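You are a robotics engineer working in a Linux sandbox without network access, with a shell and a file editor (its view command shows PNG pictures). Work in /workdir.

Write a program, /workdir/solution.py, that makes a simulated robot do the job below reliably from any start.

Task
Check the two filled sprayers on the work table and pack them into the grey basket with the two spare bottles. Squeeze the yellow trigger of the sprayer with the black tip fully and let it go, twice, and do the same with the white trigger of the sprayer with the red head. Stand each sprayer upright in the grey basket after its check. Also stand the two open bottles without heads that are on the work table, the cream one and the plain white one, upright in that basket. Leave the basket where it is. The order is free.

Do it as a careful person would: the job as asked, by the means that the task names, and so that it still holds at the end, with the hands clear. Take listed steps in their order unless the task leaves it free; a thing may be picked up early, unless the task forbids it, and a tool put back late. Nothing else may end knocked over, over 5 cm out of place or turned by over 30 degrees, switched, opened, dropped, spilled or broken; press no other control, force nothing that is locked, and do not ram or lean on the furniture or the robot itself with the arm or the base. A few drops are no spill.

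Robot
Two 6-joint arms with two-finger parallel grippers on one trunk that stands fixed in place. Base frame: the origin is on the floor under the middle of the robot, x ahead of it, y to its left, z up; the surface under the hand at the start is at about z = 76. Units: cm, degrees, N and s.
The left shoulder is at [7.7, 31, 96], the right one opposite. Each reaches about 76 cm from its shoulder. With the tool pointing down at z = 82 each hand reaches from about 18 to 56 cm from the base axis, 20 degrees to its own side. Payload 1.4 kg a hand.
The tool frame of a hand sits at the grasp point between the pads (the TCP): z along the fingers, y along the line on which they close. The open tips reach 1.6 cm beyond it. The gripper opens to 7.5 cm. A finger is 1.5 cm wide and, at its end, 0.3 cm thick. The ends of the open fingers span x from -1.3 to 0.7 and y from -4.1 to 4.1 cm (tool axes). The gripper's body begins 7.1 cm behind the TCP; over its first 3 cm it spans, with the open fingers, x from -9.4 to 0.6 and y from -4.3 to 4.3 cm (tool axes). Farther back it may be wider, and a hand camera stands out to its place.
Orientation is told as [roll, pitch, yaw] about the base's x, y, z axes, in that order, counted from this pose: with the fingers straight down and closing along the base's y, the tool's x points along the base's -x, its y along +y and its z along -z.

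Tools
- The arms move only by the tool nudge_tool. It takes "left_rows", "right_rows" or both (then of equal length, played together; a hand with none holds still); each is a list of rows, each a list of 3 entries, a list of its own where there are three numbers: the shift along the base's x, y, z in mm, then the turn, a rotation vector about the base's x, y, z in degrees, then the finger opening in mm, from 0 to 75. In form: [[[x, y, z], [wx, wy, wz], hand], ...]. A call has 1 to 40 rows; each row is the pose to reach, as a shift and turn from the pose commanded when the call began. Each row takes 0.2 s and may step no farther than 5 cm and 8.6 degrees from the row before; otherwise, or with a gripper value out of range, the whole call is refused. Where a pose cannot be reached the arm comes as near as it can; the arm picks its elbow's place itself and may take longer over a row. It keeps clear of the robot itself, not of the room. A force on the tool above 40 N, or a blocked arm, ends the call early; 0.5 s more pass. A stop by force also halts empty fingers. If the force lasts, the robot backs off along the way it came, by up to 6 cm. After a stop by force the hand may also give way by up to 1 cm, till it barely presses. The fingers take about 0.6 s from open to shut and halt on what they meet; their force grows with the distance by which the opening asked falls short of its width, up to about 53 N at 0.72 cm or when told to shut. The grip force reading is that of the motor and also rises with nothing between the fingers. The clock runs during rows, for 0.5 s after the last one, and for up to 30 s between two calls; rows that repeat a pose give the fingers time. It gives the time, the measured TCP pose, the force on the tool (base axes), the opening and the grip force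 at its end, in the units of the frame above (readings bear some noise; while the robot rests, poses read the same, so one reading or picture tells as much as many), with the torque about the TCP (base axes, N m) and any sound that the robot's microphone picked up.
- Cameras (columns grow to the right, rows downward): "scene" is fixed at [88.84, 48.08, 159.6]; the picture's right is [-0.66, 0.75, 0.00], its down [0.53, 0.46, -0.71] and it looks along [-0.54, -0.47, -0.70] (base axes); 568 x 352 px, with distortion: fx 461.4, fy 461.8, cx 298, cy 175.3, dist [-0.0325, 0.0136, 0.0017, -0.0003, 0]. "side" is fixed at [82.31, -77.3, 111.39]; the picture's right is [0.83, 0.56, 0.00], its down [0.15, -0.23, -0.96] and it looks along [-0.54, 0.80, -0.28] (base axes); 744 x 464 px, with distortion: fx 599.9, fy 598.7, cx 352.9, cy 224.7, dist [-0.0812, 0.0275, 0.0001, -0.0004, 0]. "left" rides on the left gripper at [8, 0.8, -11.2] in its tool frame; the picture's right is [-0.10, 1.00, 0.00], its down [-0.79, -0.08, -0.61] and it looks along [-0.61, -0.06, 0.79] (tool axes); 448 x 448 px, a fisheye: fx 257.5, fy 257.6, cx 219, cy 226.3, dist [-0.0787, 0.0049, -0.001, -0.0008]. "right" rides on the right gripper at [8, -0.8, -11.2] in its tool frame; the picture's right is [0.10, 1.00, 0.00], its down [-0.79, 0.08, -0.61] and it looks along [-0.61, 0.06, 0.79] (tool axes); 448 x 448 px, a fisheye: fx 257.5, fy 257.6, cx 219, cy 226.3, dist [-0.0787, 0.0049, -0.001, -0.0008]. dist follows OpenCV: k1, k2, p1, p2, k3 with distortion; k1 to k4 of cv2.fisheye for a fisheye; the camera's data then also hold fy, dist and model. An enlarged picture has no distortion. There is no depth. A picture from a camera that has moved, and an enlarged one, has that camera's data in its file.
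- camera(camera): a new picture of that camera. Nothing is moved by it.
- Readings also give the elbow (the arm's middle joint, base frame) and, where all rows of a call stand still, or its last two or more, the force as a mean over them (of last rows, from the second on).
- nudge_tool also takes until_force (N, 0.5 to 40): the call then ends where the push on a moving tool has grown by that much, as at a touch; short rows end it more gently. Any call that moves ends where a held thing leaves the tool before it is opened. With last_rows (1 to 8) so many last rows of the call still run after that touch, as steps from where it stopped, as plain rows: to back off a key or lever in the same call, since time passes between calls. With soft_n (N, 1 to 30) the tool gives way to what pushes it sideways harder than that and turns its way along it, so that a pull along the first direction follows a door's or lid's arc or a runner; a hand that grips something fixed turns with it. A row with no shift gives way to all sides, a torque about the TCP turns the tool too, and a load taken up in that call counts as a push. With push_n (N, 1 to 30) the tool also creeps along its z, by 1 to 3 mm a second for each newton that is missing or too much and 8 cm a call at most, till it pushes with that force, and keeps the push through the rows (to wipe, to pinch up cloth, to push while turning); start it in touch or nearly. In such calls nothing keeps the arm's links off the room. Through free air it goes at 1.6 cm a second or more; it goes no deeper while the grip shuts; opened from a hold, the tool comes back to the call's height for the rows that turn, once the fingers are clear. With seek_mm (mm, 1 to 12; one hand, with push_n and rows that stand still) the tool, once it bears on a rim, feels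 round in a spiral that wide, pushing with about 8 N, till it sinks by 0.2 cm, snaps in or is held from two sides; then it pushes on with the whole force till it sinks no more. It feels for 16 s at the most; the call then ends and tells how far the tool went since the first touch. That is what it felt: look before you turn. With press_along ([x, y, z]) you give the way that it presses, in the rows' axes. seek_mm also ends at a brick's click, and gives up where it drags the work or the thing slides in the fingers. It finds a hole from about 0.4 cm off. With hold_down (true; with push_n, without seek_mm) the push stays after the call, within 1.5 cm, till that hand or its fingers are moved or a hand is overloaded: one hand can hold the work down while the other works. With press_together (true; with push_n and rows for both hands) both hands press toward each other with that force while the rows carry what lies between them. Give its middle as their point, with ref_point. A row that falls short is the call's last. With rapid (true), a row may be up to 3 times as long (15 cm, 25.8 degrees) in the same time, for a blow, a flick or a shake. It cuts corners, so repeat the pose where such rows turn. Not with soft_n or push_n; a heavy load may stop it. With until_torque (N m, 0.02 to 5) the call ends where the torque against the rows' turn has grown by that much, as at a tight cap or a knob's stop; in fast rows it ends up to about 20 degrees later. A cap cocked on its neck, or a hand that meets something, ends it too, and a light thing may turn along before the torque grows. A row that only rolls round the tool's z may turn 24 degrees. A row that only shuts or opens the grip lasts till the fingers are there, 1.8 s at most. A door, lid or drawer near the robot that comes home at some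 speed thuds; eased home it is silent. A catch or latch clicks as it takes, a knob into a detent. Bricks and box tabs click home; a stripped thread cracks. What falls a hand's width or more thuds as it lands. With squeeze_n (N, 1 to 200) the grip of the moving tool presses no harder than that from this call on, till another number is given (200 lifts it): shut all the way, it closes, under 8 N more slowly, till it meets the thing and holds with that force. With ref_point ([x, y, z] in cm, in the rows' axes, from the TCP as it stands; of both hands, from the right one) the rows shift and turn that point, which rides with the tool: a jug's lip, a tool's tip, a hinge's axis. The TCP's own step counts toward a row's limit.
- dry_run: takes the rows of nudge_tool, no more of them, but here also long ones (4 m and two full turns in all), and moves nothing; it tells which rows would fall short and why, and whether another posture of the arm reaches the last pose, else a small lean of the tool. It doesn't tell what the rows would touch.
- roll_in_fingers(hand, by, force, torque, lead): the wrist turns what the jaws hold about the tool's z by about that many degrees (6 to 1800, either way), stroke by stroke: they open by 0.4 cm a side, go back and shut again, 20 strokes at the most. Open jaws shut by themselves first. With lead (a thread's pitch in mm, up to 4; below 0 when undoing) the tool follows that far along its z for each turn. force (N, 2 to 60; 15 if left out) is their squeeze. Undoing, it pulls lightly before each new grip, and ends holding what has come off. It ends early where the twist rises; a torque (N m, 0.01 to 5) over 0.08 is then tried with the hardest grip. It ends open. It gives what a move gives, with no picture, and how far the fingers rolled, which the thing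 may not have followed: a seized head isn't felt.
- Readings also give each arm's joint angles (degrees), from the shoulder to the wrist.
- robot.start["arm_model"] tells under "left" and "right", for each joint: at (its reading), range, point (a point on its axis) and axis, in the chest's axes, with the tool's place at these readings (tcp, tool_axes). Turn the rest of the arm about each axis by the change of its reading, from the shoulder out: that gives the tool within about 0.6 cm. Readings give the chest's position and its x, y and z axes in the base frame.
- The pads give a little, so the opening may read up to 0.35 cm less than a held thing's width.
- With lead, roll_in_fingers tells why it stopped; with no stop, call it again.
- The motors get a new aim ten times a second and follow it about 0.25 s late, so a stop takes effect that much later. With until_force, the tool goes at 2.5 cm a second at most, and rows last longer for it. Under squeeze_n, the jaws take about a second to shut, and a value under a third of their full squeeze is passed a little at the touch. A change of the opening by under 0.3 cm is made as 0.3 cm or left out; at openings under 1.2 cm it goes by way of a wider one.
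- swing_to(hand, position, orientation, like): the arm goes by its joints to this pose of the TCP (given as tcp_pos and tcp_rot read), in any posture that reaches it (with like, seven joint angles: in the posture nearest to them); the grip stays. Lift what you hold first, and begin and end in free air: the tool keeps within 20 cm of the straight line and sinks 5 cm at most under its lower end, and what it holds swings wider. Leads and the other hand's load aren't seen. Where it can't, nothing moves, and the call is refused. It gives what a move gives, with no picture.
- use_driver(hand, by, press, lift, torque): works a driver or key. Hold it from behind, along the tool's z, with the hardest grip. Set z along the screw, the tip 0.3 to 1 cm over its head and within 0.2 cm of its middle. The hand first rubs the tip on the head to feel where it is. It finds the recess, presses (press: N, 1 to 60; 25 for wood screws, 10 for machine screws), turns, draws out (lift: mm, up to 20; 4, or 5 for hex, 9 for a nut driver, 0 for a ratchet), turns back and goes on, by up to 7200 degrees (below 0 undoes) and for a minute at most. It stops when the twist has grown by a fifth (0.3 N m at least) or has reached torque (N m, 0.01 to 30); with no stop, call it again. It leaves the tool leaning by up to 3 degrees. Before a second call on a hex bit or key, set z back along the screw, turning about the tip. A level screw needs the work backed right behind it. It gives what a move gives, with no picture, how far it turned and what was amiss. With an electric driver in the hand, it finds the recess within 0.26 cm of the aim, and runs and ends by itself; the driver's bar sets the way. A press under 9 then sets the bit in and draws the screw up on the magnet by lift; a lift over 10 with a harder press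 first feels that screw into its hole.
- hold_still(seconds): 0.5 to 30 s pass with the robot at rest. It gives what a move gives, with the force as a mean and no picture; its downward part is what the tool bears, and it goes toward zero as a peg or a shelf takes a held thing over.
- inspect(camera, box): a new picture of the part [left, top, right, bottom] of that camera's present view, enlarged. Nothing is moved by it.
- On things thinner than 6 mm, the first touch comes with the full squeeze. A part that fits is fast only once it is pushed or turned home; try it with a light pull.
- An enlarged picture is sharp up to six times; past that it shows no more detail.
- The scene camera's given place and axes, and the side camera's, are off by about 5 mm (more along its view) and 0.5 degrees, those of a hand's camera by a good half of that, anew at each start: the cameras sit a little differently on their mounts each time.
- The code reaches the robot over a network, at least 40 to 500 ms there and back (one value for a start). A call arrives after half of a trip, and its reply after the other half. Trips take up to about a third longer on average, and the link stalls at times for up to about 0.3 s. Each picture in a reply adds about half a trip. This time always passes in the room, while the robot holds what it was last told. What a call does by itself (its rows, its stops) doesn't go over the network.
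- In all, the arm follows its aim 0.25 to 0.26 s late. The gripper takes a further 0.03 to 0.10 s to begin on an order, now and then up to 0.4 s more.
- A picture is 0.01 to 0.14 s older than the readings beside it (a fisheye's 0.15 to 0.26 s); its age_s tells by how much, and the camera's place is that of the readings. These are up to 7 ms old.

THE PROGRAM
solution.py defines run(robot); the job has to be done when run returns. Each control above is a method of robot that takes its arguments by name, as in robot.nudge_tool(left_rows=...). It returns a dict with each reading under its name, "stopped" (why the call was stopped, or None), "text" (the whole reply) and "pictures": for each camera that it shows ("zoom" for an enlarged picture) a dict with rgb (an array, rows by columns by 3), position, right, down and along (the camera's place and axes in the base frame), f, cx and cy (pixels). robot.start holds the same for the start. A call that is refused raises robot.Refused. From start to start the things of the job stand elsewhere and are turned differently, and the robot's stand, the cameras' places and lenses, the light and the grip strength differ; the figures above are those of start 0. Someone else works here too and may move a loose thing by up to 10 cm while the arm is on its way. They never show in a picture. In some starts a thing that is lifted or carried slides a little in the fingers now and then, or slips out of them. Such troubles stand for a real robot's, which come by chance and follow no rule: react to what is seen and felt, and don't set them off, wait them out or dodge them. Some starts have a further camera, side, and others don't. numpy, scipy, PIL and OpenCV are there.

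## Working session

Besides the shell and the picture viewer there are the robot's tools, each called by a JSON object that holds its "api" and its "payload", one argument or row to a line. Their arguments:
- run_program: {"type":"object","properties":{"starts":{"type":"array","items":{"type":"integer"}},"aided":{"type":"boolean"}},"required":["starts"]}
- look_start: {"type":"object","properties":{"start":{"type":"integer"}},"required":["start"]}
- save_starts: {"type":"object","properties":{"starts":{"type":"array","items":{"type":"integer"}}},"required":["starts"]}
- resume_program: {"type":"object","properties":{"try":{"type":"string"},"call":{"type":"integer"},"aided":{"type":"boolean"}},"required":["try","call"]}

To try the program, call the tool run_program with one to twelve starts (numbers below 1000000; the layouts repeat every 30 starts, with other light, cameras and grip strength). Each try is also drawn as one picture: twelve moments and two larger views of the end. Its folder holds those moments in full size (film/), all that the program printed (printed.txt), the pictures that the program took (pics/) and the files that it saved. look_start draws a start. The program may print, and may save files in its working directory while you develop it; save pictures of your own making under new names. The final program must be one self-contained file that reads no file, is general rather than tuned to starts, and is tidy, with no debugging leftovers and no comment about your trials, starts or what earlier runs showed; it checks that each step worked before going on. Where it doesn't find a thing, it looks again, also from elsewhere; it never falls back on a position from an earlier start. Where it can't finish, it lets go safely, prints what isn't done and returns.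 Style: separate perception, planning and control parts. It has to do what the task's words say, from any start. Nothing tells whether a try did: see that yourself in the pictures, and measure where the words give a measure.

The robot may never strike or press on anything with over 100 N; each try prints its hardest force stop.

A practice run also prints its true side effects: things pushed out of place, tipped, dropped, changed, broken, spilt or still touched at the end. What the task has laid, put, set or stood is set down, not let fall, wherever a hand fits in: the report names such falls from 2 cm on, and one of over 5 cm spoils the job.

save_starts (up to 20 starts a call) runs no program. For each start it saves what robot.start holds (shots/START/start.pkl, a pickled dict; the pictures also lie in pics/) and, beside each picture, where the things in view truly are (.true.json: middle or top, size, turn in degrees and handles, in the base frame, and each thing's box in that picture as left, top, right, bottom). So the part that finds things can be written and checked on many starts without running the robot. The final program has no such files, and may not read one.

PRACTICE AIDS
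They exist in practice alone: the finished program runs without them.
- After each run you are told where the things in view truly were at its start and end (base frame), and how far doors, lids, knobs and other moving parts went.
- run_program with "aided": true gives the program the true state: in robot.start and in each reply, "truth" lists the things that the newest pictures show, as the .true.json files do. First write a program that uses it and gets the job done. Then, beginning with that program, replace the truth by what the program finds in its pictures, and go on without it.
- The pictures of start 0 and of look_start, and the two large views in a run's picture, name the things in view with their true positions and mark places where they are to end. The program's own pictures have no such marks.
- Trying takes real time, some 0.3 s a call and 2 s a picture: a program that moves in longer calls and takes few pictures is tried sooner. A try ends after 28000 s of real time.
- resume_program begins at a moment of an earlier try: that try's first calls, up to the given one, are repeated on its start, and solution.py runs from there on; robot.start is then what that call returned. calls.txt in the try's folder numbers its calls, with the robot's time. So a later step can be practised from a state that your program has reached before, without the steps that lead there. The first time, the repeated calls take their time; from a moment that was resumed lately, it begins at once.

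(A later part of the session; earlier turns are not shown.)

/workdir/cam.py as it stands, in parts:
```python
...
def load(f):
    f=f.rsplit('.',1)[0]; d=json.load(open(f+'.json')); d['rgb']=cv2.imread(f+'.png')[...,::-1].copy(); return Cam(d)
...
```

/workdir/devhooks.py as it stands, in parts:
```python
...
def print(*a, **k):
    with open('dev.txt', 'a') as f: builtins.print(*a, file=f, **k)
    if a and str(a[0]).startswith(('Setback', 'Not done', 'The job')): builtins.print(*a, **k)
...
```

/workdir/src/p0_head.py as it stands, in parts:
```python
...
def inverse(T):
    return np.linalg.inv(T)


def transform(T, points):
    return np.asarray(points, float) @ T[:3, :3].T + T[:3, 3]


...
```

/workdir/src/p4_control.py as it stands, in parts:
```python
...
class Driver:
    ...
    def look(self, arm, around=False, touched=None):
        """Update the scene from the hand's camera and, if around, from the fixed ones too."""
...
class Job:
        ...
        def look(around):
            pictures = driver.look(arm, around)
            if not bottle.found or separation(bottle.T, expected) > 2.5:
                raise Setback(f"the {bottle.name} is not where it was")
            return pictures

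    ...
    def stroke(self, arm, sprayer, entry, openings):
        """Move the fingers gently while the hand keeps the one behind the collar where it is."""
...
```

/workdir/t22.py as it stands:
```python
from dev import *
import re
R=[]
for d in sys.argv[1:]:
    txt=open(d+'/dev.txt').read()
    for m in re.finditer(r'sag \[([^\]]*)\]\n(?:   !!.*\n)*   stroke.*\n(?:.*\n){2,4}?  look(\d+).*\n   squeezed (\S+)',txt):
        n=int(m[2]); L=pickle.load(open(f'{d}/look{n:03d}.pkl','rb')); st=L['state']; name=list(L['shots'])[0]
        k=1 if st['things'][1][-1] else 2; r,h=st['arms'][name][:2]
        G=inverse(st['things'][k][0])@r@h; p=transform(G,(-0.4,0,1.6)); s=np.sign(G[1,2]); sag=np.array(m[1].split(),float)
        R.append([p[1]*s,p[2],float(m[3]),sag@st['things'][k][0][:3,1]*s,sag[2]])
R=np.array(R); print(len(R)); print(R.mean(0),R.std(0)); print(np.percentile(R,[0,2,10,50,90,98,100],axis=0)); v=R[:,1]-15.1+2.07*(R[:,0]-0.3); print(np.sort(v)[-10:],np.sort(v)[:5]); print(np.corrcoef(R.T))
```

```bash
cd /workdir; OMP_NUM_THREADS=1 python3 t22.py runs/036_*; grep -n "CHECK" -A28 runs/036_start52045/dev.txt | sed -n 45,140p | cut -c1-220
```

```text
43
[ 0.37 15.02  4.82  0.23  0.42] [0.1  0.14 0.23 0.66 1.1 ]
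[[ 0.19 14.85  4.66 -1.31 -0.6 ]
 [ 0.2  14.86  4.69 -1.18 -0.35]
 [ 0.26 14.9   4.73 -0.2  -0.2 ]
 [ 0.37 14.98  4.75  0.15  0.2 ]
 [ 0.53 15.21  4.87  0.58  0.68]
 [ 0.63 15.43  5.65  2.39  5.2 ]
 [ 0.64 15.51  5.79  2.44  5.2 ]]
[0.22 0.29 0.3  0.38 0.43 0.43 0.45 0.46 1.03 1.08] [-0.47 -0.36 -0.34 -0.28 -0.26]
[[ 1.    0.61  0.09  0.38  0.57]
 [ 0.61  1.    0.44  0.24  0.69]
 [ 0.09  0.44  1.   -0.08  0.16]
 [ 0.38  0.24 -0.08  1.    0.3 ]
 [ 0.57  0.69  0.16  0.3   1.  ]]
287-   agree l 0.57 step [ 0.  -0.   0.  -0.  -0.1  0. ]
288-  look047 c235 
289-   settle 1.81 0.14 sag [-1.3 -0.2 -0.3]
290- 0.00/0.0 0.00/0.0 0.00/0.0 0.00/0.0 0.00/0.0
291-   agree l 0.53 step [-0.1  0.  -0.   0.1  0.1  0.1]
292-  look048 c237 
293-   settle 0.14 sag [-1.3 -0.2 -0.3]
294-   !! ['heard: click']
295-   stroke 5.77 29.3
296- 0.00/0.0 0.00/0.0 0.00/0.0 0.00/0.0 0.00/0.0
297-   agree l 0.42 step [ 0.1  0.3 -0.   0.3  0.6 -1.1]
298-  look049 c240 bla-trig 12.3 lack tip[0.1, -0.2, -0.1] tilt 0/2
299-   squeezed 5.54 12.0 49.4 1
300- 0.63/1.8 0.51/1.4   detect sprayer with the red head [45.1 -3.9 76.3] 0.5 1.43 
301- 0.53/1.0   detect sprayer with the black tip [35.9 25.5 76. ] 0.59 0.96 
--
361:CHECK sprayer with the black tip left 1.7
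362- 0.63/1.8 0.55/1.4   detect sprayer with the red head [45.  -4.  76.3] 0.55 1.43 
363- 0.60/1.3 0.71/1.2 0.64/1.2
364- 0.66/2.0 0.56/1.9 0.69/2.1 0.71/1.2 0.67/1.7
365-   agree l 0.71 step [ 0.   0.  -0.4 -0.1  0.3 -0.4]
366-  look059 c292 
367- 0.63/1.8 0.52/1.4   detect sprayer with the red head [44.9 -3.9 76.3] 0.53 1.43 
368- 0.61/1.4 0.70/1.2 0.64/1.2
369- 0.63/2.0 0.53/1.4   detect sprayer with the red head [44.9 -3.9 76.3] 0.52 1.43 
370- 0.61/2.2 0.70/1.3 0.56/1.4
371-   agree l 0.54 step [ 0.1  0.1 -0.3 -0.3  0.4 -0.4]
372-  look060 c296 
373-   settle 2.42 0.49 0.13 sag [-0.9 -0.4  0.3]
374- 0.00/0.0 0.00/0.0 0.00/0.0 0.00/0.0 0.00/0.0
375-   agree l 0.57 step [ 0.  -0.1 -0.   0.2  0.2  0.2]
376-  look061 c299 
377-   settle 1.84 0.09 sag [-0.8 -0.3  0.2]
378- 0.00/0.0 0.00/0.0 0.00/0.0 0.00/0.0 0.00/0.0
379-   agree l 0.58 step [ 0.   0.  -0.   0.5 -0.3  0.2]
380-  look062 c301 
381-   settle 0.13 sag [-0.8 -0.3  0.2]
382-   !! ['heard: click']
383-   stroke 4.79 28.3
384- 0.00/0.0 0.00/0.0 0.00/0.0 0.00/0.0 0.00/0.0
385-   agree l 0.52 step [-0.  -0.2  0.  -0.3 -0.1  0.8]
386-  look063 c304 bla-trig 20.0
387-   squeezed 4.77 20.0 49.2 1
388- 0.62/1.8 0.52/1.4   detect sprayer with the red head [45.  -4.  76.3] 0.53 1.43 
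389- 0.64/1.0 0.71/1.3 0.64/1.2
```

```bash
cd /workdir; cat src/p3_planning.py
```

```text
# ---------------------------------------------------------------------------
# Planning: grips, places in the basket, and paths that keep clear
# ---------------------------------------------------------------------------
# A score is the clearance that a step leaves, less what else speaks against it.

ROOMY = 2.0        # clearance beyond which more is no better
EASY = 1.0         # clearance that is not worth an extra step to improve on
TIGHT = 0.3        # the least clearance that a plan counts on
STANDOFF = 5.0     # how far the hand keeps back along its fingers before and after a grip
HOVER = 2.2        # how high a bottle is lifted to move it over the table
SWING_UP = 9.0     # how high a lying bottle is lifted to swing it upright
OVER_RIM = 11.3    # how high a bottle is lifted to go into the basket
# Spots in the basket's frame: spread over its floor, and crowded to one end.
PATTERNS = np.array([[[-8.9, -4.8], [-3.0, 4.8], [3.0, -4.8], [8.9, 4.8]],
                     [[-8.9, -4.8], [-4.6, 4.8], [1.7, -4.8], [6.0, 4.8]]])
SWINGS = np.arange(-90, 91, 15)
HEAD_BASE = 16.75  # where the flat sides of a sprayer's head begin
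PRESS_AT = 14.95   # the height at which the fingers meet a sprayer's trigger and collar
FINGER_CORNER = np.array([0.7, 0.0, 1.6])
FINGER_END = np.array([-0.4, 0.0, 1.6])

# Balls (x, y, z, radius) that enclose a bottle in its own frame.
BODY_BALLS = np.array([[2.8 * np.cos(a), 2.8 * np.sin(a), 1.3, 1.4]
                       for a in np.arange(8) * np.pi / 4] + [[0, 0, 5.6, 4.7]])
NECK_BALLS = np.array([[0, 0, 11.0, 2.1], [0, 0, 14.2, 1.8]])
HEAD_BALLS = np.array([[-2.4, 0, 18.0, 1.6], [0.6, 0, 18.2, 2.0], [4.0, 0, 19.7, 1.7],
                       [4.2, 0, 14.8, 1.7]])

# grip is the tool's pose in the bottle's frame; start and target are the bottle's poses.
# A transfer without a start needs the bottle to be turned first.
Squeeze = collections.namedtuple("Squeeze", "score arm bottle grip")
Transfer = collections.namedtuple("Transfer", "score arm bottle grip start target packs",
                                  defaults=[False])


def score_of(option):
    return option[0]


def backed(tools, distance=STANDOFF):
    """Tool poses drawn back along the fingers."""
    return tools @ pose(position=(0, 0, -distance))


def upper_balls(bottle):
    return np.vstack([NECK_BALLS, HEAD_BALLS]) if bottle.has_head else NECK_BALLS


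def load_balls(bottle):
    """The balls of a bottle that is held, in tool axes."""
    return carried(bottle.T[None], np.vstack([BODY_BALLS, upper_balls(bottle)]))[0]


def gaps(balls, others):
    """The least gap between each set of balls and the other balls."""
    apart = np.linalg.norm(balls[:, :, None, :3] - others[..., None, :, :3], axis=-1)
    return (apart - balls[:, :, None, 3] - others[..., None, :, 3]).min((1, 2))


class Space:
    """The room that one arm has among things at given poses, while the other arm rests."""

    def __init__(self, scene, arm, layout, without=None):
        self.arm = arm
        self.layout = {thing: T for thing, T in layout.items() if thing is not without}
        other = scene.other(arm)
        resting = other.gripper_balls(rest_pose(other)[None], FULL_WIDTH)[0]
        self.other_arm = resting[10::3] + [0, 0, 0, 5]

    def margins(self, tools, load=None):
        """The room at each tool pose; load gives, for each, the balls of what is carried."""
        readings = self.arm.readings_for(tools)
        room, links = self.arm.postures(readings, 0.5 if load is None else 1.5)
        result = np.minimum(room, 5.0)
        some = room > -0.5
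        if not some.any():
            return result
        hand = self.arm.gripper_balls(tools[some], FULL_WIDTH if load is None else 3.5)
        # The robot keeps its cameras off itself by where it reads them to be.
        camera_as_read = carried(readings[some], GRIPPER_BALLS[-1:])
        limits = [result[some], self._table_room(hand), self._trunk_room(camera_as_read),
                  gaps(hand[:, -1:], links[some, :4])]
        if load is not None:
            hand = np.concatenate([hand, load[some]], 1)
        moving = np.concatenate([hand, links[some, 5:]], 1)
        limits += [self._trunk_room(hand), gaps(moving[:, 10::2], self.other_arm),
                   self._things_room(moving)]
        result[some] = np.min(limits, axis=0)
        return result

    def _table_room(self, balls):
        """The room over the table, and over whatever stands along its ends."""
        _, y, z, r = np.moveaxis(balls, -1, 0)
        return (z - r - TABLE_Z - np.clip(np.abs(y) - 46, 0, 8)).min(1)

    def _trunk_room(self, balls):
        """The room to the posts of both arms and to their plate, with a step on its rear part."""
        x, y, z, r = np.moveaxis(balls, -1, 0)
        post = np.hypot(np.hypot(x - self.arm.base[0], np.abs(y) - abs(self.arm.base[1])),
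                        np.maximum(z - 98, 0)) - 7.0
        plate = np.hypot(np.maximum(x - PLATE_FRONT, 0), np.maximum(z - PLATE_TOP, 0))
        return (np.min([post, plate, np.maximum(x - 11, z - 92)], axis=0) - r).min(1)

    def _things_room(self, balls):
        room = np.full(balls.shape[:2], np.inf)
        for thing, T in self.layout.items():
            middle = transform(T, 10 * UP)
            near = ((np.linalg.norm(balls[..., :2] - middle[:2], axis=-1) < thing.radius + 12)
                    & (balls[..., 2] < TABLE_Z + 31))
            centres, radii = balls[near][:, :3], balls[near][:, 3]
            room[near] = np.minimum(room[near], thing.distance(centres, T) - radii)
        return room.min(1)

    def floor_room(self, spots):
        """The gap that the body of a bottle standing at each of spots leaves to the things."""
        *centre, radius = BODY_BALLS[-1]
        rooms = [thing.distance(spots + centre, T) - radius for thing, T in self.layout.items()]
        return np.min(rooms + [np.full(len(spots), np.inf)], axis=0)


def rest_pose(arm):
    """Out of the other arm's way, with the hand's camera looking over the table."""
    return pose(tool_axes(32, -8 * arm.side), (27.0, 29.0 * arm.side, 111.0))


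def viewpoints(arm):
    """High tool poses from which the hand's camera sees other parts of the table."""
    return [pose(tool_axes(pitch, heading * arm.side), (x, y * arm.side, 109.0))
            for x, y, pitch, heading in ((38, 12, 35, -25), (46, 32, 40, 0), (30, 42, 20, 20))]


def detours(start, goal, may_lean, reach, count):
    """Random poses around the way from start to goal; a carried bottle stays upright in them."""
    shares = np.clip(RANDOM.uniform(-0.3, 1.3, (2, count)), 0, 1)
    places, vias = (between(start[None], goal[None], row)[0] for row in shares)
    size = RANDOM.uniform(0.1, 1, (count, 1))
    shifts = RANDOM.uniform([-reach, -reach, -8], [reach, reach, 20], (count, 3))
    vias[:, :3, 3] = places[:, :3, 3] + shifts * size
    turns = turn(RANDOM.uniform(-1.2, 1.2, (count, 1)) * size * UP)
    if may_lean:
        turns = turns @ turn(RANDOM.uniform(-0.6, 0.6, (count, 1)) * size * vias[:, :3, 1])
    else:
        vias[:, 2, 3] = np.maximum(vias[:, 2, 3], min(start[2, 3], goal[2, 3]))
    vias[:, :3, :3] = turns @ vias[:, :3, :3]
    return vias


def route(space, start, goal, load=None):
    """Tool poses whose straight joins lead from start to goal and keep clear, or None.

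    load gives the balls of what is carried, in tool axes.
    """
    def margins(tools):
        return space.margins(tools, None if load is None else carried(tools, load))

    ends = margins(np.array([start, goal])) - 0.3

    def crowding(A, B, steps):
        """How much each straight way falls short of the room wanted; infinite if it is barred."""
        tools = between(A, B, np.linspace(0, 1, steps)).reshape(-1, 4, 4)
        possible = np.minimum(ends[0] + 0.12 * separation(tools, start),
                              ends[1] + 0.12 * separation(tools, goal))
        room = margins(tools)
        lack = np.maximum(np.minimum(possible, 3.0) - room, 0)
        lack[room < np.minimum(possible, 0.5)] = np.inf
        return (lack ** 2).reshape(-1, steps).mean(1)

    def cheapest(poses, first, second, steps):
        """The best chain from the first of poses to the last, along the joins first to second."""
        A, B = poses[first], poses[second]
        costs = np.full((len(poses), len(poses)), np.inf)
        costs[first, second] = 2.0 + (separation(A, B) + 0.1) * (1 + 4 * crowding(A, B, steps))
        previous = dijkstra(costs, directed=False, indices=0, return_predecessors=True)[1]
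        chain = [len(poses) - 1]
        while chain[-1] > 0:
            chain.append(previous[chain[-1]])
        return poses[chain[::-1]] if chain[-1] == 0 else None

    if crowding(start[None], goal[None], 50)[0] < 0.01:
        return [goal]
    for count, reach in ((250, 16), (500, 22), (750, 28), (1000, 16), (1000, 28)):
        vias = detours(start, goal, load is None, reach, 4 * count)
        poses = np.concatenate([[start], vias[margins(vias) > 0.8][:count], [goal]])
        linked = np.argsort(np.argsort(separation(poses[:, None], poses), axis=1), axis=1) <= 9
        linked[0] = linked[-1] = True
        path = cheapest(poses, *np.nonzero(np.triu(linked | linked.T, 1)), 8)
        if path is not None:
            path = cheapest(path, *np.triu_indices(len(path), 1), 50)
        if path is not None:
            return path[1:]
    return None


def cut_short(path, distance):
    """The poses of path after its first, without the given distance at its end."""
    path = list(path)
    while len(path) > 1:
        length = separation(path[-2], path[-1])
        if length > distance:
            end = between(path[-1][None], path[-2][None], np.array([distance / length]))[0, 0]
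            return path[1:-1] + [end]
        distance -= length
        path.pop()
    return []


def grips_for(bottle):
    """Tool poses in the bottle's frame, and what speaks against each.

    An open bottle is taken by its neck, a sprayer by the flat sides of its head.
    """
    ways = []
    if bottle.has_head:
        for pitch in range(5, 76, 5):
            height = HEAD_BASE - tool_axes(pitch, 0)[2] @ FINGER_CORNER
            ways += [(pitch, 0, (0.8, 0, height), 0.0), (pitch, 180, (1.5, 0, height), 0.15)]
    else:
        for pitch in range(15, 66, 10):
            ways += [(pitch, 0, (0, 0, 12.8), 0.0), (pitch, 0, (0, 0, 14.2), 0.3)]
    return (np.array([pose(tool_axes(pitch, heading), at) for pitch, heading, at, _ in ways]),
            np.array([against + 0.004 * abs(pitch - 40) for pitch, _, _, against in ways]))


def stances(arm, spot, grips):
    """Poses of a bottle at spot that swing each grip to either side of straight out."""
    grip_headings = np.arctan2(-grips[:, 0, 1], grips[:, 1, 1])
    headings = np.radians(arm.bearing(spot) + SWINGS) - grip_headings[:, None]
    poses = np.tile(pose(position=spot), headings.shape + (1, 1))
    poses[..., :3, :3] = turn(headings.reshape(-1, 1) * UP).reshape(headings.shape + (3, 3))
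    return poses


def strain(arm, tools):
    """What speaks against tool poses: a wrist turned aside, a long reach, and mishaps there."""
    out = (tools[..., :3, 3] - arm.base) * [1, 1, 0]
    ahead = np.cross(tools[..., :3, 1], UP)
    aside = np.arccos(np.clip((unit(out) * unit(ahead)).sum(-1), -1, 1))
    mishaps = sum(np.exp(-(separation(tools, T) / 5) ** 2) for T in arm.mishaps)
    return 0.25 * aside + 0.01 * np.maximum(np.linalg.norm(out, axis=-1) - 40, 0) + 0.45 * mishaps


def grip_margins(space, bottle, poses, grips, lift):
    """The score for taking up or setting down a bottle at each of poses (grips by stances)."""
    tools = (poses @ grips[:, None]).reshape(-1, 4, 4)
    load = carried(poses.reshape(-1, 4, 4), upper_balls(bottle))
    stages = [(raised(tools, lift), load + [0, 0, lift, 0]), (backed(tools), None), (tools, None),
              (tools, load), (raised(tools, lift / 2), load + [0, 0, lift / 2, 0])]
    room = np.full(len(tools), ROOMY)
    for at, balls in stages:
        some = room > 0
        if some.any():
            margins = space.margins(at[some], None if balls is None else balls[some])
            room[some] = np.minimum(room[some], margins)
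    return (room - strain(space.arm, tools) * np.maximum(room, 0) / ROOMY).reshape(poses.shape[:2])


def best_stances(space, bottle, spot, grips, lift):
    """For each grip, the score and the pose of the best way to stand the bottle at spot."""
    poses = stances(space.arm, spot, grips)
    scores = grip_margins(space, bottle, poses, grips, lift)
    return scores.max(1), poses[np.arange(len(grips)), scores.argmax(1)]


def pick_options(space, bottle, T, grips):
    """For each grip, the score and the bottle's pose; an open bottle is alike all round."""
    if not bottle.has_head:
        return best_stances(space, bottle, T[:3, 3], grips, HOVER)
    poses = np.tile(T, (len(grips), 1, 1))
    return grip_margins(space, bottle, poses[:, None], grips, HOVER)[:, 0], poses


def squeeze_grips():
    """Tool poses in a sprayer's frame with one fingertip on the trigger, one behind the collar."""
    grips = []
    for pitch, side in itertools.product((72, 68, 64), (1, -1)):
        R = tool_axes(pitch, 90 * side)
        square = pose(R, [1.5, 0.2 * side, PRESS_AT] - R @ FINGER_END)
        grips.append(pose(turn(UP * np.radians(4 * side))) @ square)
    return np.array(grips)


def mist_room(poses):
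    """How well the mist keeps off the robot and off the things on the left of the table."""
    ahead, left = poses[:, 0, 0], poses[:, 1, 0]
    return ROOMY - 10 * np.maximum(np.minimum(ahead - 0.05, left + 0.5), -ahead - 0.5)


def squeeze_options(space, poses):
    """The score of each squeeze grip at each pose of the sprayer."""
    tools = (poses[:, None] @ squeeze_grips()).reshape(-1, 4, 4)
    margins = np.minimum(space.margins(tools), space.margins(backed(tools, 3.0)) + 0.5)
    scores = (np.minimum(margins, ROOMY) - 1.5 * strain(space.arm, tools)).reshape(len(poses), -1)
    return np.minimum(scores, mist_room(poses)[:, None]) - np.repeat([0.0, 0.2, 0.5], 2)


def plan_turn(scene, sprayer, wanted):
    """A transfer that stands a sprayer nearby, turned so that wanted(space, poses) scores well."""
    grips, against = grips_for(sprayer)
    best = None
    for arm in scene.arms.values():
        space = Space(scene, arm, scene.layout(), sprayer)
        picks = pick_options(space, sprayer, sprayer.T, grips)[0]
        if picks.max() < TIGHT:
            continue
        targets = np.array([shifted(sprayer.T, (ahead, 0, 0)) @ pose(turn(UP * angle))
                            for ahead in (0, 3, 6) for angle in np.radians(range(-105, 106, 15))])
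        spots = targets[:, :3, 3]
        free = np.where(spots[:, 0] > spots[0, 0], space.floor_room(spots) - 1, ROOMY)
        uses = np.minimum(wanted(space, targets), free)
        places = grip_margins(space, sprayer, np.tile(targets, (len(grips), 1, 1, 1)), grips, HOVER)
        scores = (np.minimum(np.minimum(places, picks[:, None]), uses) - against[:, None]
                  - 0.01 * separation(targets, sprayer.T))
        g, t = np.unravel_index(scores.argmax(), scores.shape)
        if best is None or scores[g, t] > best.score:
            best = Transfer(scores[g, t], arm, sprayer, grips[g], sprayer.T, targets[t])
    return best


def plan_check(scene, sprayer):
    """The best way to squeeze a sprayer where it stands, or else to turn it for that."""
    options = []
    for arm in scene.arms.values():
        scores = squeeze_options(Space(scene, arm, scene.layout(), sprayer), sprayer.T[None])[0]
        options.append(Squeeze(scores.max(), arm, sprayer, squeeze_grips()[scores.argmax()]))
    best = max(options, key=score_of)
    if best.score < EASY:
        move = plan_turn(scene, sprayer, lambda space, poses: squeeze_options(space, poses).max(1))
        if move is not None and move.score > max(best.score, 0) + TIGHT:
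            return move
    return best


def plan_standing(space, bottle, point, grip):
    """The score and pose of the best way to stand a bottle at point or further from the edges."""
    spots = np.array([[point[0] + ahead, point[1] - np.copysign(inward, point[1]), TABLE_Z]
                      for ahead in range(0, 17, 4) for inward in range(0, 13, 4)])
    options = []
    for spot, free in zip(spots, space.floor_room(spots)):
        scores, targets = best_stances(space, bottle, spot, grip[None], HOVER)
        options.append((min(scores[0], free) - 0.02 * np.linalg.norm(spot - spots[0]), targets[0]))
    return max(options, key=score_of)


def plan_raise(scene, bottle):
    """The best transfer that takes a lying bottle by its neck and stands it close by."""
    down = -bottle.T[2, :3]
    options = []
    for arm, pitch in itertools.product(scene.arms.values(), (70, 76, 82, 88)):
        grip = pose(tool_axes(pitch, np.degrees(np.arctan2(down[1], down[0]))), (0, 0, 11.8))
        space = Space(scene, arm, scene.layout(), bottle)
        hand = arm.gripper_balls(grip[None], FULL_WIDTH)[0]
        beside_head = (bottle.local_distance(hand[:, :3]) - hand[:, 3]).min() + 1.0
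        pick = grip_margins(space, bottle, bottle.T[None, None], grip[None], SWING_UP)[0, 0]
        place, target = plan_standing(space, bottle, transform(bottle.T, 4 * UP), grip)
        options.append(Transfer(min(beside_head, pick, place), arm, bottle, grip, bottle.T, target))
    return max(options, key=score_of)


def arrangements(scene):
    """Sets of spots in the basket for the bottles still to come, around those that are in it.

    Each set comes with the least gap that it leaves between bottles; the widest is first.
    """
    basket = scene.basket
    taken = [transform(inverse(basket.T), bottle.position())[:2] for bottle in scene.packed()]
    far_end = np.copysign(1, basket.T[0, 0])
    ways = []
    for pattern, mirror in itertools.product(PATTERNS, (1, -1)):
        spots = pattern * [far_end, mirror]
        for place in taken:
            spots = np.delete(spots, np.linalg.norm(spots - place, axis=1).argmin(), axis=0)
        for _ in range(40):
            apart = spots[:, None] - np.vstack([spots] + taken)
            distances = np.linalg.norm(apart, axis=-1)
            spots = spots + 0.3 * (unit(apart) * np.maximum(10.5 - distances, 0)[..., None]).sum(1)
            spots += 0.6 * (np.clip(spots, PATTERNS[0, 0], PATTERNS[0, -1]) - spots)
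        ways.append((distances[distances > 0].min() - BOTTLE_WIDTH,
                     transform(basket.T, np.c_[spots, np.full(len(spots), BASKET_FLOOR[2])])))
    return sorted(ways, key=lambda way: -way[0])


def merit(transfers):
    """How good a series of transfers is: its tightest step counts most, and extra turns cost."""
    scores = [transfer.score for transfer in transfers]
    turns = sum(transfer.start is None for transfer in transfers)
    return min(scores) + 0.2 * (np.mean(scores) - ROOMY) - 0.6 * turns


def packing_options(scene, layout, bottle, spots):
    """The best transfer of a bottle to each of spots. A sprayer may have to be turned first."""
    grips, against = grips_for(bottle)
    place = layout[bottle][:3, 3]
    best = [None] * len(spots)
    for arm in scene.arms.values():
        if np.linalg.norm((place - arm.base)[:2]) > 72:
            continue
        space = Space(scene, arm, layout, bottle)
        picks, starts = pick_options(space, bottle, layout[bottle], grips)
        if picks.max() < 0:
            continue
        awkward = (picks < 0.7) & bottle.has_head & (grips[:, 0, 2] > 0)
        if awkward.any():
            picks[awkward] = best_stances(space, bottle, place, grips[awkward], HOVER)[0]
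        usable = np.flatnonzero(picks > 0)
        if not len(usable):
            continue
        for k, spot in enumerate(spots):
            places, targets = best_stances(space, bottle, spot, grips[usable], OVER_RIM)
            scores = np.minimum(picks[usable], places) - against[usable]
            i = np.argmax(np.where(awkward[usable], scores / 2.5, scores))
            g = usable[i]
            option = Transfer(scores[i], arm, bottle, grips[g], None if awkward[g] else starts[g],
                              targets[i], packs=True)
            if places[i] > TIGHT and (best[k] is None or merit([option]) > merit([best[k]])):
                best[k] = option
    return best


def plan_packing(scene, bottles, breadth=5):
    """Transfers for as many of bottles as can be, in the order that leaves the most room.

    A plan holds the transfers so far, the layout after them and the spots still free.
    """
    def promise(plan):
        done, _, free = plan
        farthest = max((np.linalg.norm(spot[:2] - [6, 0]) for spot in free), default=0)
        return merit(done) - 0.05 * farthest

    def extended(done, layout, free):
        for bottle in bottles:
            if any(transfer.bottle is bottle for transfer in done):
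                continue
            for k, transfer in enumerate(packing_options(scene, layout, bottle, free)):
                if transfer is not None:
                    after = {**layout, bottle: transfer.target}
                    yield done + [transfer], after, free[:k] + free[k + 1:]

    best, best_rank = [], (0, 0.0)
    for gap, spots in arrangements(scene):
        if best_rank >= (len(bottles), gap):
            break
        plans = [([], scene.layout(), list(spots))]
        for _ in bottles:
            longer = [new for plan in plans for new in extended(*plan)]
            plans = sorted(longer, key=promise, reverse=True)[:breadth] or plans
        for done, _, _ in plans:
            rank = (len(done), merit(done) - max(1.6 - gap, 0)) if done else best_rank
            if rank > best_rank:
                best, best_rank = done, rank
    return best


def plan_next(scene):
    """The next squeeze or transfer, or None if nothing more can be done.

    Fallen bottles are stood up and sprayers checked first, unless a bottle is in the way of that.
    """
    waiting = [bottle for bottle in scene.bottles
               if bottle in scene.layout() and bottle not in scene.packed()]
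    standing = [bottle for bottle in waiting if upright(bottle.T)]
    for move in (plan_raise(scene, bottle) for bottle in waiting if bottle not in standing):
        if move.score > 0:
            return move
    checks = {bottle: plan_check(scene, bottle) for bottle in standing if bottle.squeezes_due}
    best = max(checks.values(), key=score_of, default=None)
    if best is not None and best.score > EASY:
        return best
    ready = [bottle for bottle in standing if bottle not in checks or checks[bottle].score > 0]
    plan = plan_packing(scene, ready) if ready else []
    if not plan:
        return None
    move = checks.get(plan[0].bottle, plan[0])
    if isinstance(move, Transfer) and move.start is None:
        space = Space(scene, move.arm, scene.layout(), move.bottle)
        move = plan_turn(scene, move.bottle, lambda _, poses: grip_margins(
            space, move.bottle, poses[None], move.grip[None], HOVER)[0])
    return move if move is not None and move.score > 0 else None


def plan_place(scene, arm, planned):
    """The pose in the basket for the arm's load as it now hangs, near the planned one, or None."""
    space, grip = Space(scene, arm, scene.layout()), inverse(arm.load.T)
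    options = []
    for gap, spots in arrangements(scene):
        for spot in spots:
            scores, targets = best_stances(space, arm.load, spot, grip[None], OVER_RIM)
            room = min(scores[0], gap)
            if room > 0:
                options.append((room - np.linalg.norm(spot - planned[:3, 3]), targets[0]))
    return max(options, key=score_of)[1] if options else None
```

```bash
cd /workdir; cat src/p1_shapes.py; cat t22.py
```

```text
# ---------------------------------------------------------------------------
# Shapes
# ---------------------------------------------------------------------------
# A thing's own frame has its origin in the middle of its foot and z up.
# A sprayer sprays along x; the basket's long side lies along x.

PALE, GREY, RED, YELLOW, DARK = range(5)

BOTTLE_WIDTH = 9.26
# Profiles of round parts are (radius, z); the sides of flat parts are (x, z).
BODY_PROFILE = [(3.73, 0.0), (4.01, 0.24), (4.58, 6.2), (4.63, 6.83), (4.47, 7.19), (1.98, 9.52)]
NECK_PROFILE = [(2.07, 9.62), (1.62, 13.95)]
MOUTH_PROFILE = [(1.32, 13.9), (1.27, 15.5)]
COLLAR_PROFILE = [(1.58, 14.1), (1.68, 15.25), (1.5, 15.83)]
STEM_PROFILE = [(1.1, 15.8), (0.88, 16.97)]
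NOZZLE_PROFILE = [(0.67, 0.08), (0.65, 1.08), (0.26, 1.27)]
HEAD_SIDES = [[(-0.97, 16.84), (1.01, 17.02), (1.46, 17.87), (-1.13, 18.43)],
              [(-1.15, 18.6), (1.38, 17.89), (4.52, 19.48), (3.98, 20.79)]]
TAIL_TOP = [(0.12, 19.44), (-1.16, 19.18), (-2.4, 18.42), (-3.65, 17.31)]
TAIL_UNDERSIDE = [(0.04, 19.25), (-1.14, 18.98), (-2.32, 18.2), (-3.67, 17.05)]
TRIGGER_FRONT = [(3.64, 18.91), (3.67, 16.95), (4.32, 14.95), (5.19, 13.26)]
TRIGGER_BACK = [(2.61, 18.4), (2.61, 16.83), (3.57, 14.79), (4.74, 13.21)]
TRIGGER_PIVOT = np.array([3.2, 0.0, 18.9])
TRIGGER_TRAVEL = 20.0
ON_SIDE = pose(turn([0, np.radians(84.5), 0]), (0, 0, 3.97))   # a bottle on its tapered side

# Basket sections: half length, half width, corner radius, height.
BASKET_WALL = [(14.36, 9.86, 2.67, 0.0), (15.0, 10.74, 3.59, 0.84), (16.1, 11.9, 4.4, 8.6)]
BASKET_LIP = [(16.72, 12.5, 4.95, 8.95), (16.76, 12.54, 4.95, 9.18), (16.5, 12.3, 4.6, 9.3)]
BASKET_HANDLE = [(16.6, 6.39, 8.96), (16.72, 3.33, 9.97), (16.69, 0.96, 10.7)]   # x, y, z
BASKET_FLOOR = (13.8, 9.6, 0.3)   # half length, half width, height

# Outline of a finger as its own hand's camera sees it (tool axes, y from the pad's face).
FINGER_OUTLINE = np.array([
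    [-6.32, 0.75, -2.74], [-4.53, 0.22, -3.04], [-1.71, 0.02, 0.06], [-0.43, 0.03, 1.54],
    [0.49, 0.07, 1.56], [0.61, 0.21, 1.57], [0.59, 0.69, -0.98], [0.61, 0.76, -1.32],
    [0.62, 1.18, -2.35], [0.65, 1.53, -3.28]])


class Part:
    """A convex piece of a thing. Its outline shows in front of pieces of a lower layer."""

    def __init__(self, points, tone, layer=0, weight=1.0):
        self.points = np.asarray(points, float)
        self.tone, self.layer, self.weight = tone, layer, weight


def lathe(profile, steps):
    """Points of a profile turned about z."""
    angle = np.arange(steps) * 2 * np.pi / steps
    return np.vstack([np.c_[r * np.cos(angle), r * np.sin(angle), np.full(steps, z)]
                      for r, z in profile])


def slab(side, half_width):
    """Points of a flat piece with that side."""
    return np.array([[x, s * half_width, z] for x, z in side for s in (-1, 1)])


def strip(front, back, half_width):
    """The slabs that make up a bent piece between two lines."""
    return [slab(front[i:i + 2] + back[i:i + 2], half_width) for i in range(len(front) - 1)]


def rounded_rectangle(a, b, r, z):
    """A closed ring of points, with some along the straight sides as well."""
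    t = np.linspace(0, np.pi / 2, 6)
    quarter = np.vstack([[[a, (b - r) / 3]],
                         np.c_[a - r + r * np.cos(t), b - r + r * np.sin(t)],
                         [[(a - r) * k / 5, b] for k in (3, 1)]])
    half = np.vstack([quarter, quarter[::-1] * [-1, 1]])
    ring = np.vstack([half, -half])
    return np.c_[ring, np.full(len(ring), z)]


def bottle_parts():
    return [Part(lathe(BODY_PROFILE, 32), PALE), Part(lathe(NECK_PROFILE, 24), PALE)]


def spare_parts():
    return bottle_parts() + [Part(lathe(MOUTH_PROFILE, 20), PALE)]


def trigger_parts(tone, angle=0.0):
    """A trigger that is pulled in by angle (degrees)."""
    R = turn([0, np.radians(angle), 0])
    return [Part((points - TRIGGER_PIVOT) @ R.T + TRIGGER_PIVOT, tone, 1)
            for points in strip(TRIGGER_FRONT, TRIGGER_BACK, 0.6)]


def head_parts(shell, trim, tip):
    """A sprayer's head without its trigger, in the given tones."""
    nozzle = lathe(NOZZLE_PROFILE, 12) @ turn([0, np.radians(68.3), 0]).T + [4.3, 0, 20.1]
    shells = ([lathe(STEM_PROFILE, 16)] + [slab(side, 0.87) for side in HEAD_SIDES]
              + strip(TAIL_TOP, TAIL_UNDERSIDE, 0.7))
    return ([Part(lathe(COLLAR_PROFILE, 24), trim, 1), Part(nozzle, tip, 2)]
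            + [Part(points, shell, 2) for points in shells])


def basket_parts():
    wall = np.vstack([rounded_rectangle(*section) for section in BASKET_WALL])
    lip = np.vstack([rounded_rectangle(*section) for section in BASKET_LIP])
    handle = np.array([[x - inset, s * y, z] for x, y, z in BASKET_HANDLE
                       for s in (-1, 1) for inset in (0, 0.6)])
    return [Part(wall, GREY, 0, 0.3), Part(lip, GREY, 1),
            Part(handle, GREY, 1, 0.5), Part(handle * [-1, 1, 1], GREY, 1, 0.5)]


def basket_panels():
    """The basket's wall as small convex pieces, which hide what is behind them."""
    low, high = rounded_rectangle(*BASKET_WALL[0]), rounded_rectangle(*BASKET_LIP[1])
    ends = np.abs(high[:, 0]) > 16
    high[ends, 2] += np.clip(1.6 - 0.2 * np.abs(high[ends, 1]), 0, None)
    return [np.array([low[i - 1], low[i], high[i - 1], high[i]]) for i in range(len(low))]


def gripper_pieces(width):
    """Convex pieces of a gripper that its own camera sees (tool axes)."""
    tip = np.array([[0.7, 0, 1.6], [-0.5, 0, 1.6], [0.7, 0.3, 1.6], [0.7, 0, -1.3],
                    [0.7, 0.8, -1.3], [-3.5, 0, -1.3]])
    root = np.array([[0.7, 0, -1.3], [0.7, 0.8, -1.3], [-3.5, 0, -1.3], [0.7, 1.7, -3.6],
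                     [-9, 0.4, -3.8], [0.7, 1.7, -6.3], [-9, 0.4, -6.3], [0.7, 0, -6.3]])
    pieces = [(piece + [0, width / 2, 0]) * [1, s, 1] for piece in (tip, root) for s in (-1, 1)]
    body = [[x, y, z] for x in (0.8, -9.4) for y in (-4.5, -2, 0, 2, 4.5) for z in (-6.0, -10.5)]
    return pieces + [np.array(body)]


def convex_distance(coordinates, faces):
    """Distance to a convex region, a little short near its corners; faces are (normal, offset)."""
    return np.max([sum(n * c for n, c in zip(normal, coordinates) if n) - offset
                   for *normal, offset in faces], axis=0)


def bottle_distance(points, with_head):
    """Distance to a bottle from points in its frame."""
    x, y, z = np.moveaxis(points, -1, 0)
    around = (np.hypot(x, y), z)
    body = convex_distance(around, [(0, -1, 0), (1, -0.096, 3.98), (1, 0, 4.6), (0.68, 0.73, 8.3)])
    neck = convex_distance(around, [(0, -1, -7), (1, 0.1, 3.05), (0, 1, 15.8), (0.7, 0.7, 12.1)])
    distance = np.minimum(body, neck)
    if with_head:
        beside = np.maximum(np.abs(y) - 0.87, 0)
        head = convex_distance((x, z), [(-1, 0, 3.7), (1, 0, 5.6), (0, 1, 21.1), (0, -1, -15.8),
                                        (-0.37, 0.93, 18.3), (-0.7, 0.7, 14.7)])
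        trigger = convex_distance((x, z), [(-1, 0, -2.5), (1, 0, 5.3), (0, 1, 18), (0, -1, -13.1)])
        distance = np.minimum(distance, np.hypot(np.maximum(np.minimum(head, trigger), 0), beside))
    return distance


def rectangle_distance(x, y, a, b, r):
    """Signed distance to a rounded rectangle, negative inside."""
    u, v = np.abs(x) - a + r, np.abs(y) - b + r
    return np.hypot(np.maximum(u, 0), np.maximum(v, 0)) + np.minimum(np.maximum(u, v), 0) - r


def basket_distance(points):
    """Distance to the basket's wall from points in its frame."""
    x, y, z = np.moveaxis(points, -1, 0)
    flare = np.clip(z / 9.0, 0, 1) * 1.7
    across = rectangle_distance(x, y, 14.6 + flare, 10.35 + flare, 3.0 + flare)
    rim = 9.3 + np.clip(2.0 - 0.25 * np.abs(y), 0, 1.4)
    return np.hypot(np.maximum(np.abs(across) - 0.4, 0), np.maximum(z - rim, 0))


class Frame:
    """A pose, given in its parent frame or else in the base frame."""

    def __init__(self, T, parent=None):
        self.T, self.parent = T, parent
        self.pivot = np.zeros(3)

    def world(self):
        return self.T if self.parent is None else self.parent.world() @ self.T

    def chain(self):
        return [self] + ([] if self.parent is None else self.parent.chain())

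    def step_from(self, T):
        """The shift of the pivot and the turn, in its own axes, that took the frame here from T."""
        change = inverse(T) @ self.T
        return np.r_[transform(change, self.pivot) - self.pivot, turn_between(np.eye(4), change)]

    def attach(self, parent):
        """Ride on parent from now on, without moving."""
        T = self.world()
        self.T, self.parent = (T if parent is None else inverse(parent.world()) @ T), parent


class Thing(Frame):
    """Something on the table. While found is False, its pose is only where it was last seen."""
    has_head = False
    radius = 5.6

    def __init__(self, name, parts):
        super().__init__(on_table(0, 0))
        self.name, self.parts = name, parts
        self.found = self.seen_before = False

    def position(self):
        return self.world()[:3, 3]

    def leeway(self, shift, angle):
        """How far it may be off while it rests on the table."""
        to_own = self.T[:3, :3].T
        return block_diag(to_own, to_own) @ spread((shift, shift, 0), (0, 0, angle))

    def pieces(self):
        return [part.points for part in self.parts]

    def distance(self, points, T=None):
        local = transform(inverse(self.world() if T is None else T), points)
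        return self.local_distance(local)


class Basket(Thing):
    """The basket that the bottles go into."""
    radius = 19.0

    def __init__(self):
        super().__init__("grey basket", basket_parts())

    def pieces(self):
        return basket_panels()

    def local_distance(self, points):
        return basket_distance(points)

    def holds(self, position):
        x, y, _ = transform(inverse(self.T), position)
        return rectangle_distance(x, y, *BASKET_FLOOR[:2], 2.5) < 0


class Bottle(Thing):
    """An open bottle."""
    squeezes_due = 0

    def __init__(self, name, parts=None):
        super().__init__(name, parts or spare_parts())

    def local_distance(self, points):
        return bottle_distance(points, self.has_head)


class Sprayer(Bottle):
    """A bottle with a spray head, whose collar and trigger have the tone trim."""
    has_head = True
    squeezes_due = 2

    def __init__(self, name, shell, trim, tip):
        self.fixed_parts = bottle_parts() + head_parts(shell, trim, tip)
        super().__init__(name, self.fixed_parts + trigger_parts(trim))
        self.trim = trim

    def show_trigger(self, angle):
        self.angle = angle  # DEV
        self.parts = self.fixed_parts + trigger_parts(self.trim, angle)
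from dev import *
import re
R=[]
for d in sys.argv[1:]:
    txt=open(d+'/dev.txt').read()
    for m in re.finditer(r'sag \[([^\]]*)\]\n(?:   !!.*\n)*   stroke.*\n(?:.*\n){2,4}?  look(\d+).*\n   squeezed (\S+)',txt):
        n=int(m[2]); L=pickle.load(open(f'{d}/look{n:03d}.pkl','rb')); st=L['state']; name=list(L['shots'])[0]
        k=1 if st['things'][1][-1] else 2; r,h=st['arms'][name][:2]
        G=inverse(st['things'][k][0])@r@h; p=transform(G,(-0.4,0,1.6)); s=np.sign(G[1,2]); sag=np.array(m[1].split(),float)
        R.append([p[1]*s,p[2],float(m[3]),sag@st['things'][k][0][:3,1]*s,sag[2]])
R=np.array(R); print(len(R)); print(R.mean(0),R.std(0)); print(np.percentile(R,[0,2,10,50,90,98,100],axis=0)); v=R[:,1]-15.1+2.07*(R[:,0]-0.3); print(np.sort(v)[-10:],np.sort(v)[:5]); print(np.corrcoef(R.T))
```

```bash
cd /workdir; cat > t31.py <<'EOF'
from dev import *
import re
for d in sys.argv[1:]:
    txt=open(d+'/dev.txt').read()
    for m in re.finditer(r'sag \[([^\]]*)\]\n(?:   !!.*\n)*   stroke.*\n(?:.*\n){2,4}?  look(\d+).*\n   squeezed (\S+)',txt):
        n=int(m[2]); out=[]
        for nn in (n-1,n,n+1):
            L=pickle.load(open(f'{d}/look{nn:03d}.pkl','rb')); st=L['state']; name=list(L['shots'])[0]
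            if nn==n-1:
                L0=pickle.load(open(f'{d}/look{n:03d}.pkl','rb')); k=1 if L0['state']['things'][1][-1] else 2
            r,h=st['arms'][name][:2]
            G=inverse(st['things'][k][0])@r@h; p=transform(G,(-0.4,0,1.6)); s=np.sign(G[1,2])
            pitch=np.degrees(np.arccos(-G[2,2]))
            tw=np.degrees(np.arctan2(G[1,1]*np.sign(G[0,1]),abs(G[0,1])))*s
            out.append(f"x{p[0]:5.2f} d{p[1]*s:5.2f} z{p[2]:5.2f} p{pitch:3.0f} tw{tw:4.1f}")
        print(d[-11:],n,name[0],m[3],m[1],' | '.join(out))
EOF
OMP_NUM_THREADS=1 python3 t31.py runs/036_*
```

```text
_start51002 13 l 4.77  0.1 -0.5 -0.1 x 1.54 d 0.29 z15.03 p 65 tw 3.2 | x 0.74 d 0.43 z15.12 p 65 tw 3.2 | x 1.27 d 0.19 z14.98 p 65 tw 3.6
_start51002 15 l 4.7  0.  -0.4 -0.2 x 1.27 d 0.19 z14.98 p 65 tw 3.6 | x 0.96 d 0.24 z14.89 p 64 tw 3.8 | x 1.55 d 0.10 z14.82 p 65 tw 3.8
_start51002 28 r 4.75 0.3 0.  0.3 x 1.54 d 0.37 z14.90 p 64 tw 3.0 | x 0.70 d 0.34 z14.92 p 64 tw 3.6 | x 1.30 d 0.45 z15.01 p 64 tw 3.2
_start51002 30 r 4.75 0.2 0.1 0.2 x 1.30 d 0.45 z15.01 p 64 tw 3.2 | x 0.98 d 0.25 z15.03 p 65 tw 3.9 | x 1.44 d 0.48 z15.15 p 65 tw 3.0
_start51010 13 l 4.76  0.2 -0.2  0.6 x 1.44 d 0.40 z14.90 p 72 tw 4.6 | x 0.80 d 0.54 z15.03 p 72 tw 5.0 | x 1.21 d 0.31 z15.13 p 72 tw 4.8
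_start51010 15 l 4.73  0.3 -0.7  0.7 x 1.21 d 0.31 z15.13 p 72 tw 4.8 | x 0.80 d 0.35 z14.94 p 72 tw 4.0 | x 0.95 d 0.33 z15.00 p 72 tw 4.2
_start51010 33 r 4.76  2.5  0.2 -0.2 x 1.47 d 0.40 z14.94 p 73 tw 4.2 | x 0.79 d 0.49 z14.90 p 73 tw 4.3 | x 1.24 d 0.20 z14.87 p 72 tw 4.4
_start51010 35 r 4.73 2.5 0.3 0.2 x 1.24 d 0.20 z14.87 p 72 tw 4.4 | x 0.82 d 0.42 z15.28 p 72 tw 3.9 | x 1.27 d 0.23 z15.12 p 72 tw 4.1
_start51012 6 l 4.76 -0.2  0.1 -0.2 x 1.46 d 0.27 z14.88 p 72 tw 5.3 | x 0.79 d 0.34 z15.00 p 73 tw 5.2 | x 1.29 d 0.07 z14.55 p 71 tw 5.6
_start51012 8 l 4.76 -0.1  0.1  0.5 x 1.29 d 0.07 z14.55 p 71 tw 5.6 | x 0.92 d 0.38 z14.99 p 72 tw 4.1 | x 1.30 d 0.50 z15.10 p 72 tw 4.0
_start51012 14 r 4.76 -0.2  0.1  0.2 x 1.53 d 0.32 z14.87 p 72 tw 3.4 | x 0.88 d 0.30 z14.90 p 72 tw 3.4 | x 1.21 d 0.27 z14.85 p 72 tw 3.6
_start51012 16 r 4.76  0.1 -0.   0.3 x 1.21 d 0.27 z14.85 p 72 tw 3.6 | x 0.87 d 0.33 z14.90 p 72 tw 5.2 | x 1.17 d 0.36 z15.02 p 72 tw 5.1
_start51021 6 l 4.74 -0.1 -0.1  0.  x 1.48 d 0.32 z14.92 p 72 tw 4.3 | x 0.85 d 0.31 z14.94 p 72 tw 4.0 | x 1.36 d 0.06 z14.66 p 72 tw 4.0
_start51021 8 l 4.74  0.3 -0.1  0.5 x 1.36 d 0.06 z14.66 p 72 tw 4.0 | x 0.70 d 0.37 z15.12 p 72 tw 4.8 | x 1.16 d 0.28 z15.05 p 72 tw 4.7
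_start51021 14 r 4.74  0.  -0.1 -0.  x 1.48 d 0.27 z14.88 p 72 tw 3.8 | x 0.88 d 0.20 z14.94 p 72 tw 4.1 | x 1.32 d 0.35 z15.00 p 73 tw 3.5
_start51021 16 r 4.74 -0.   0.1 -0.1 x 1.32 d 0.35 z15.00 p 73 tw 3.5 | x 0.94 d 0.29 z14.98 p 72 tw 4.4 | x 1.40 d 0.33 z14.80 p 72 tw 4.2
_start52022 13 l 4.77  0.2 -0.   0.1 x 1.46 d 0.30 z14.82 p 64 tw 4.0 | x 0.64 d 0.55 z14.97 p 64 tw 3.6 | x 1.31 d-0.15 z14.69 p 64 tw 4.3
_start52022 15 l 4.77 0.6 0.1 0.5 x 1.31 d-0.15 z14.69 p 64 tw 4.3 | x 0.77 d 0.41 z15.03 p 64 tw 3.4 | x 1.14 d 0.24 z14.94 p 65 tw 4.5
_start52022 28 r 5.79 0.5 0.3 0.8 x 1.47 d 0.32 z14.92 p 64 tw 4.0 | x 1.06 d 0.27 z15.08 p 63 tw 3.6 | x 1.24 d 0.76 z15.28 p 64 tw 4.1
_start52022 42 r 5.62 0.4 0.2 0.7 x 1.40 d 0.39 z14.98 p 64 tw 4.3 | x 0.68 d 0.46 z15.23 p 64 tw 4.4 | x 1.46 d 0.76 z15.20 p 65 tw 5.0
_start52022 63 r 4.89  0.7 -1.3  5.2 x 1.50 d 0.26 z14.85 p 64 tw 4.0 | x 0.03 d 0.64 z15.42 p 64 tw 4.3 | x 1.95 d 0.09 z14.66 p 63 tw 3.7
_start52022 65 r 4.94  0.7 -1.2  5.2 x 1.95 d 0.09 z14.66 p 63 tw 3.7 | x-0.19 d 0.62 z15.51 p 64 tw 4.3 | x 1.97 d 0.12 z14.74 p 63 tw 4.5
_start52025 13 l 4.75  0.4  0.4 -0.3 x 1.54 d 0.25 z14.96 p 72 tw 4.1 | x 0.80 d 0.32 z14.96 p 72 tw 4.3 | x 1.37 d 0.19 z14.92 p 71 tw 4.1
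_start52025 15 l 4.75 0.5 0.3 0.  x 1.37 d 0.19 z14.92 p 71 tw 4.1 | x 0.91 d 0.27 z14.94 p 71 tw 4.9 | x 1.23 d 0.35 z15.03 p 71 tw 5.2
_start52025 28 r 4.76 0.1 0.2 0.6 x 1.54 d 0.33 z14.92 p 72 tw 3.3 | x 0.87 d 0.36 z14.93 p 72 tw 3.0 | x 1.54 d 0.40 z15.04 p 72 tw 3.2
_start52025 30 r 4.78 -0.2  0.3  0.6 x 1.54 d 0.40 z15.04 p 72 tw 3.2 | x 0.77 d 0.32 z14.92 p 72 tw 4.6 | x 1.29 d 0.41 z14.90 p 72 tw 4.5
_start52029 13 r 4.78  0.1  0.1 -0.1 x 1.50 d 0.39 z14.95 p 73 tw 3.7 | x 0.85 d 0.38 z15.00 p 73 tw 3.8 | x 1.25 d 0.35 z14.81 p 73 tw 3.9
_start52029 15 r 4.72 0.1 0.2 0.1 x 1.25 d 0.35 z14.81 p 73 tw 3.9 | x 0.85 d 0.25 z14.95 p 72 tw 4.0 | x 1.44 d 0.13 z14.89 p 72 tw 3.6
_start52029 28 l 4.75  0.5 -0.   0.2 x 1.45 d 0.30 z14.93 p 72 tw 4.3 | x 0.80 d 0.55 z15.03 p 72 tw 4.6 | x 1.02 d 0.34 z15.33 p 73 tw 4.8
_start52029 30 l 4.75  0.3 -0.  -0.  x 1.02 d 0.34 z15.33 p 73 tw 4.8 | x 0.78 d 0.32 z14.92 p 72 tw 3.8 | x 1.24 d 0.39 z15.22 p 72 tw 4.2
_start52039 13 r 4.75  0.2  0.2 -0.3 x 1.54 d 0.35 z15.05 p 72 tw 4.2 | x 1.06 d 0.39 z15.04 p 72 tw 4.3 | x 1.35 d 0.26 z14.99 p 72 tw 4.1
_start52039 15 r 4.66  0.1  0.6 -0.6 x 1.35 d 0.26 z14.99 p 72 tw 4.1 | x 0.72 d 0.34 z14.91 p 72 tw 4.1 | x 1.33 d-0.06 z14.73 p 72 tw 4.1
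_start52039 28 l 4.75 -0.4 -0.1  0.3 x 1.48 d 0.37 z14.91 p 72 tw 3.9 | x 0.90 d 0.37 z14.98 p 72 tw 4.4 | x 1.18 d 0.26 z15.01 p 72 tw 4.1
_start52039 30 l 4.73  0.  -0.5  0.5 x 1.18 d 0.26 z15.01 p 72 tw 4.1 | x 0.96 d 0.19 z14.85 p 71 tw 4.3 | x 1.32 d 0.16 z14.66 p 71 tw 4.4
_start52045 13 r 4.75  0.2 -0.4  0.4 x 1.56 d 0.33 z14.95 p 68 tw 2.6 | x 0.84 d 0.40 z15.00 p 68 tw 3.0 | x 1.30 d 0.30 z14.88 p 68 tw 2.7
_start52045 15 r 4.75  0.2 -0.2  0.4 x 1.30 d 0.30 z14.88 p 68 tw 2.7 | x 0.86 d 0.38 z14.94 p 68 tw 3.9 | x 1.31 d 0.41 z15.05 p 69 tw 3.7
_start52045 49 l 5.54 -1.3 -0.2 -0.3 x 1.38 d 0.37 z15.04 p 65 tw 4.0 | x 0.55 d 0.37 z15.26 p 66 tw 4.4 | x 1.37 d 0.55 z15.11 p 65 tw 4.5
_start52045 63 l 4.77 -0.8 -0.3  0.2 x 1.45 d 0.23 z14.94 p 71 tw 3.5 | x 0.84 d 0.37 z15.05 p 72 tw 4.4 | x 1.24 d 0.32 z15.09 p 72 tw 4.0
_start52045 65 l 4.76 -1.1 -0.4  0.1 x 1.24 d 0.32 z15.09 p 72 tw 4.0 | x 0.76 d 0.37 z15.09 p 72 tw 3.7 | x 0.97 d 0.00 z14.95 p 72 tw 4.4
_start52049 13 r 4.75  0.3 -0.1  0.6 x 1.51 d 0.23 z14.74 p 68 tw 3.9 | x 0.71 d 0.28 z14.86 p 68 tw 4.2 | x 1.27 d 0.22 z14.95 p 68 tw 4.2
_start52049 15 r 4.75 0.1 0.1 0.3 x 1.27 d 0.22 z14.95 p 68 tw 4.2 | x 0.76 d 0.40 z14.98 p 68 tw 4.2 | x 1.29 d 0.28 z15.07 p 69 tw 4.1
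_start52049 28 l 4.75  0.1  0.1 -0.  x 1.46 d 0.33 z14.99 p 72 tw 4.8 | x 0.84 d 0.26 z15.09 p 73 tw 5.2 | x 0.93 d 0.44 z14.97 p 72 tw 4.8
_start52049 30 l 4.75 0.4 0.1 0.1 x 0.93 d 0.44 z14.97 p 72 tw 4.8 | x 0.82 d 0.46 z14.99 p 72 tw 3.9 | x 0.92 d 0.38 z15.28 p 72 tw 4.7
```

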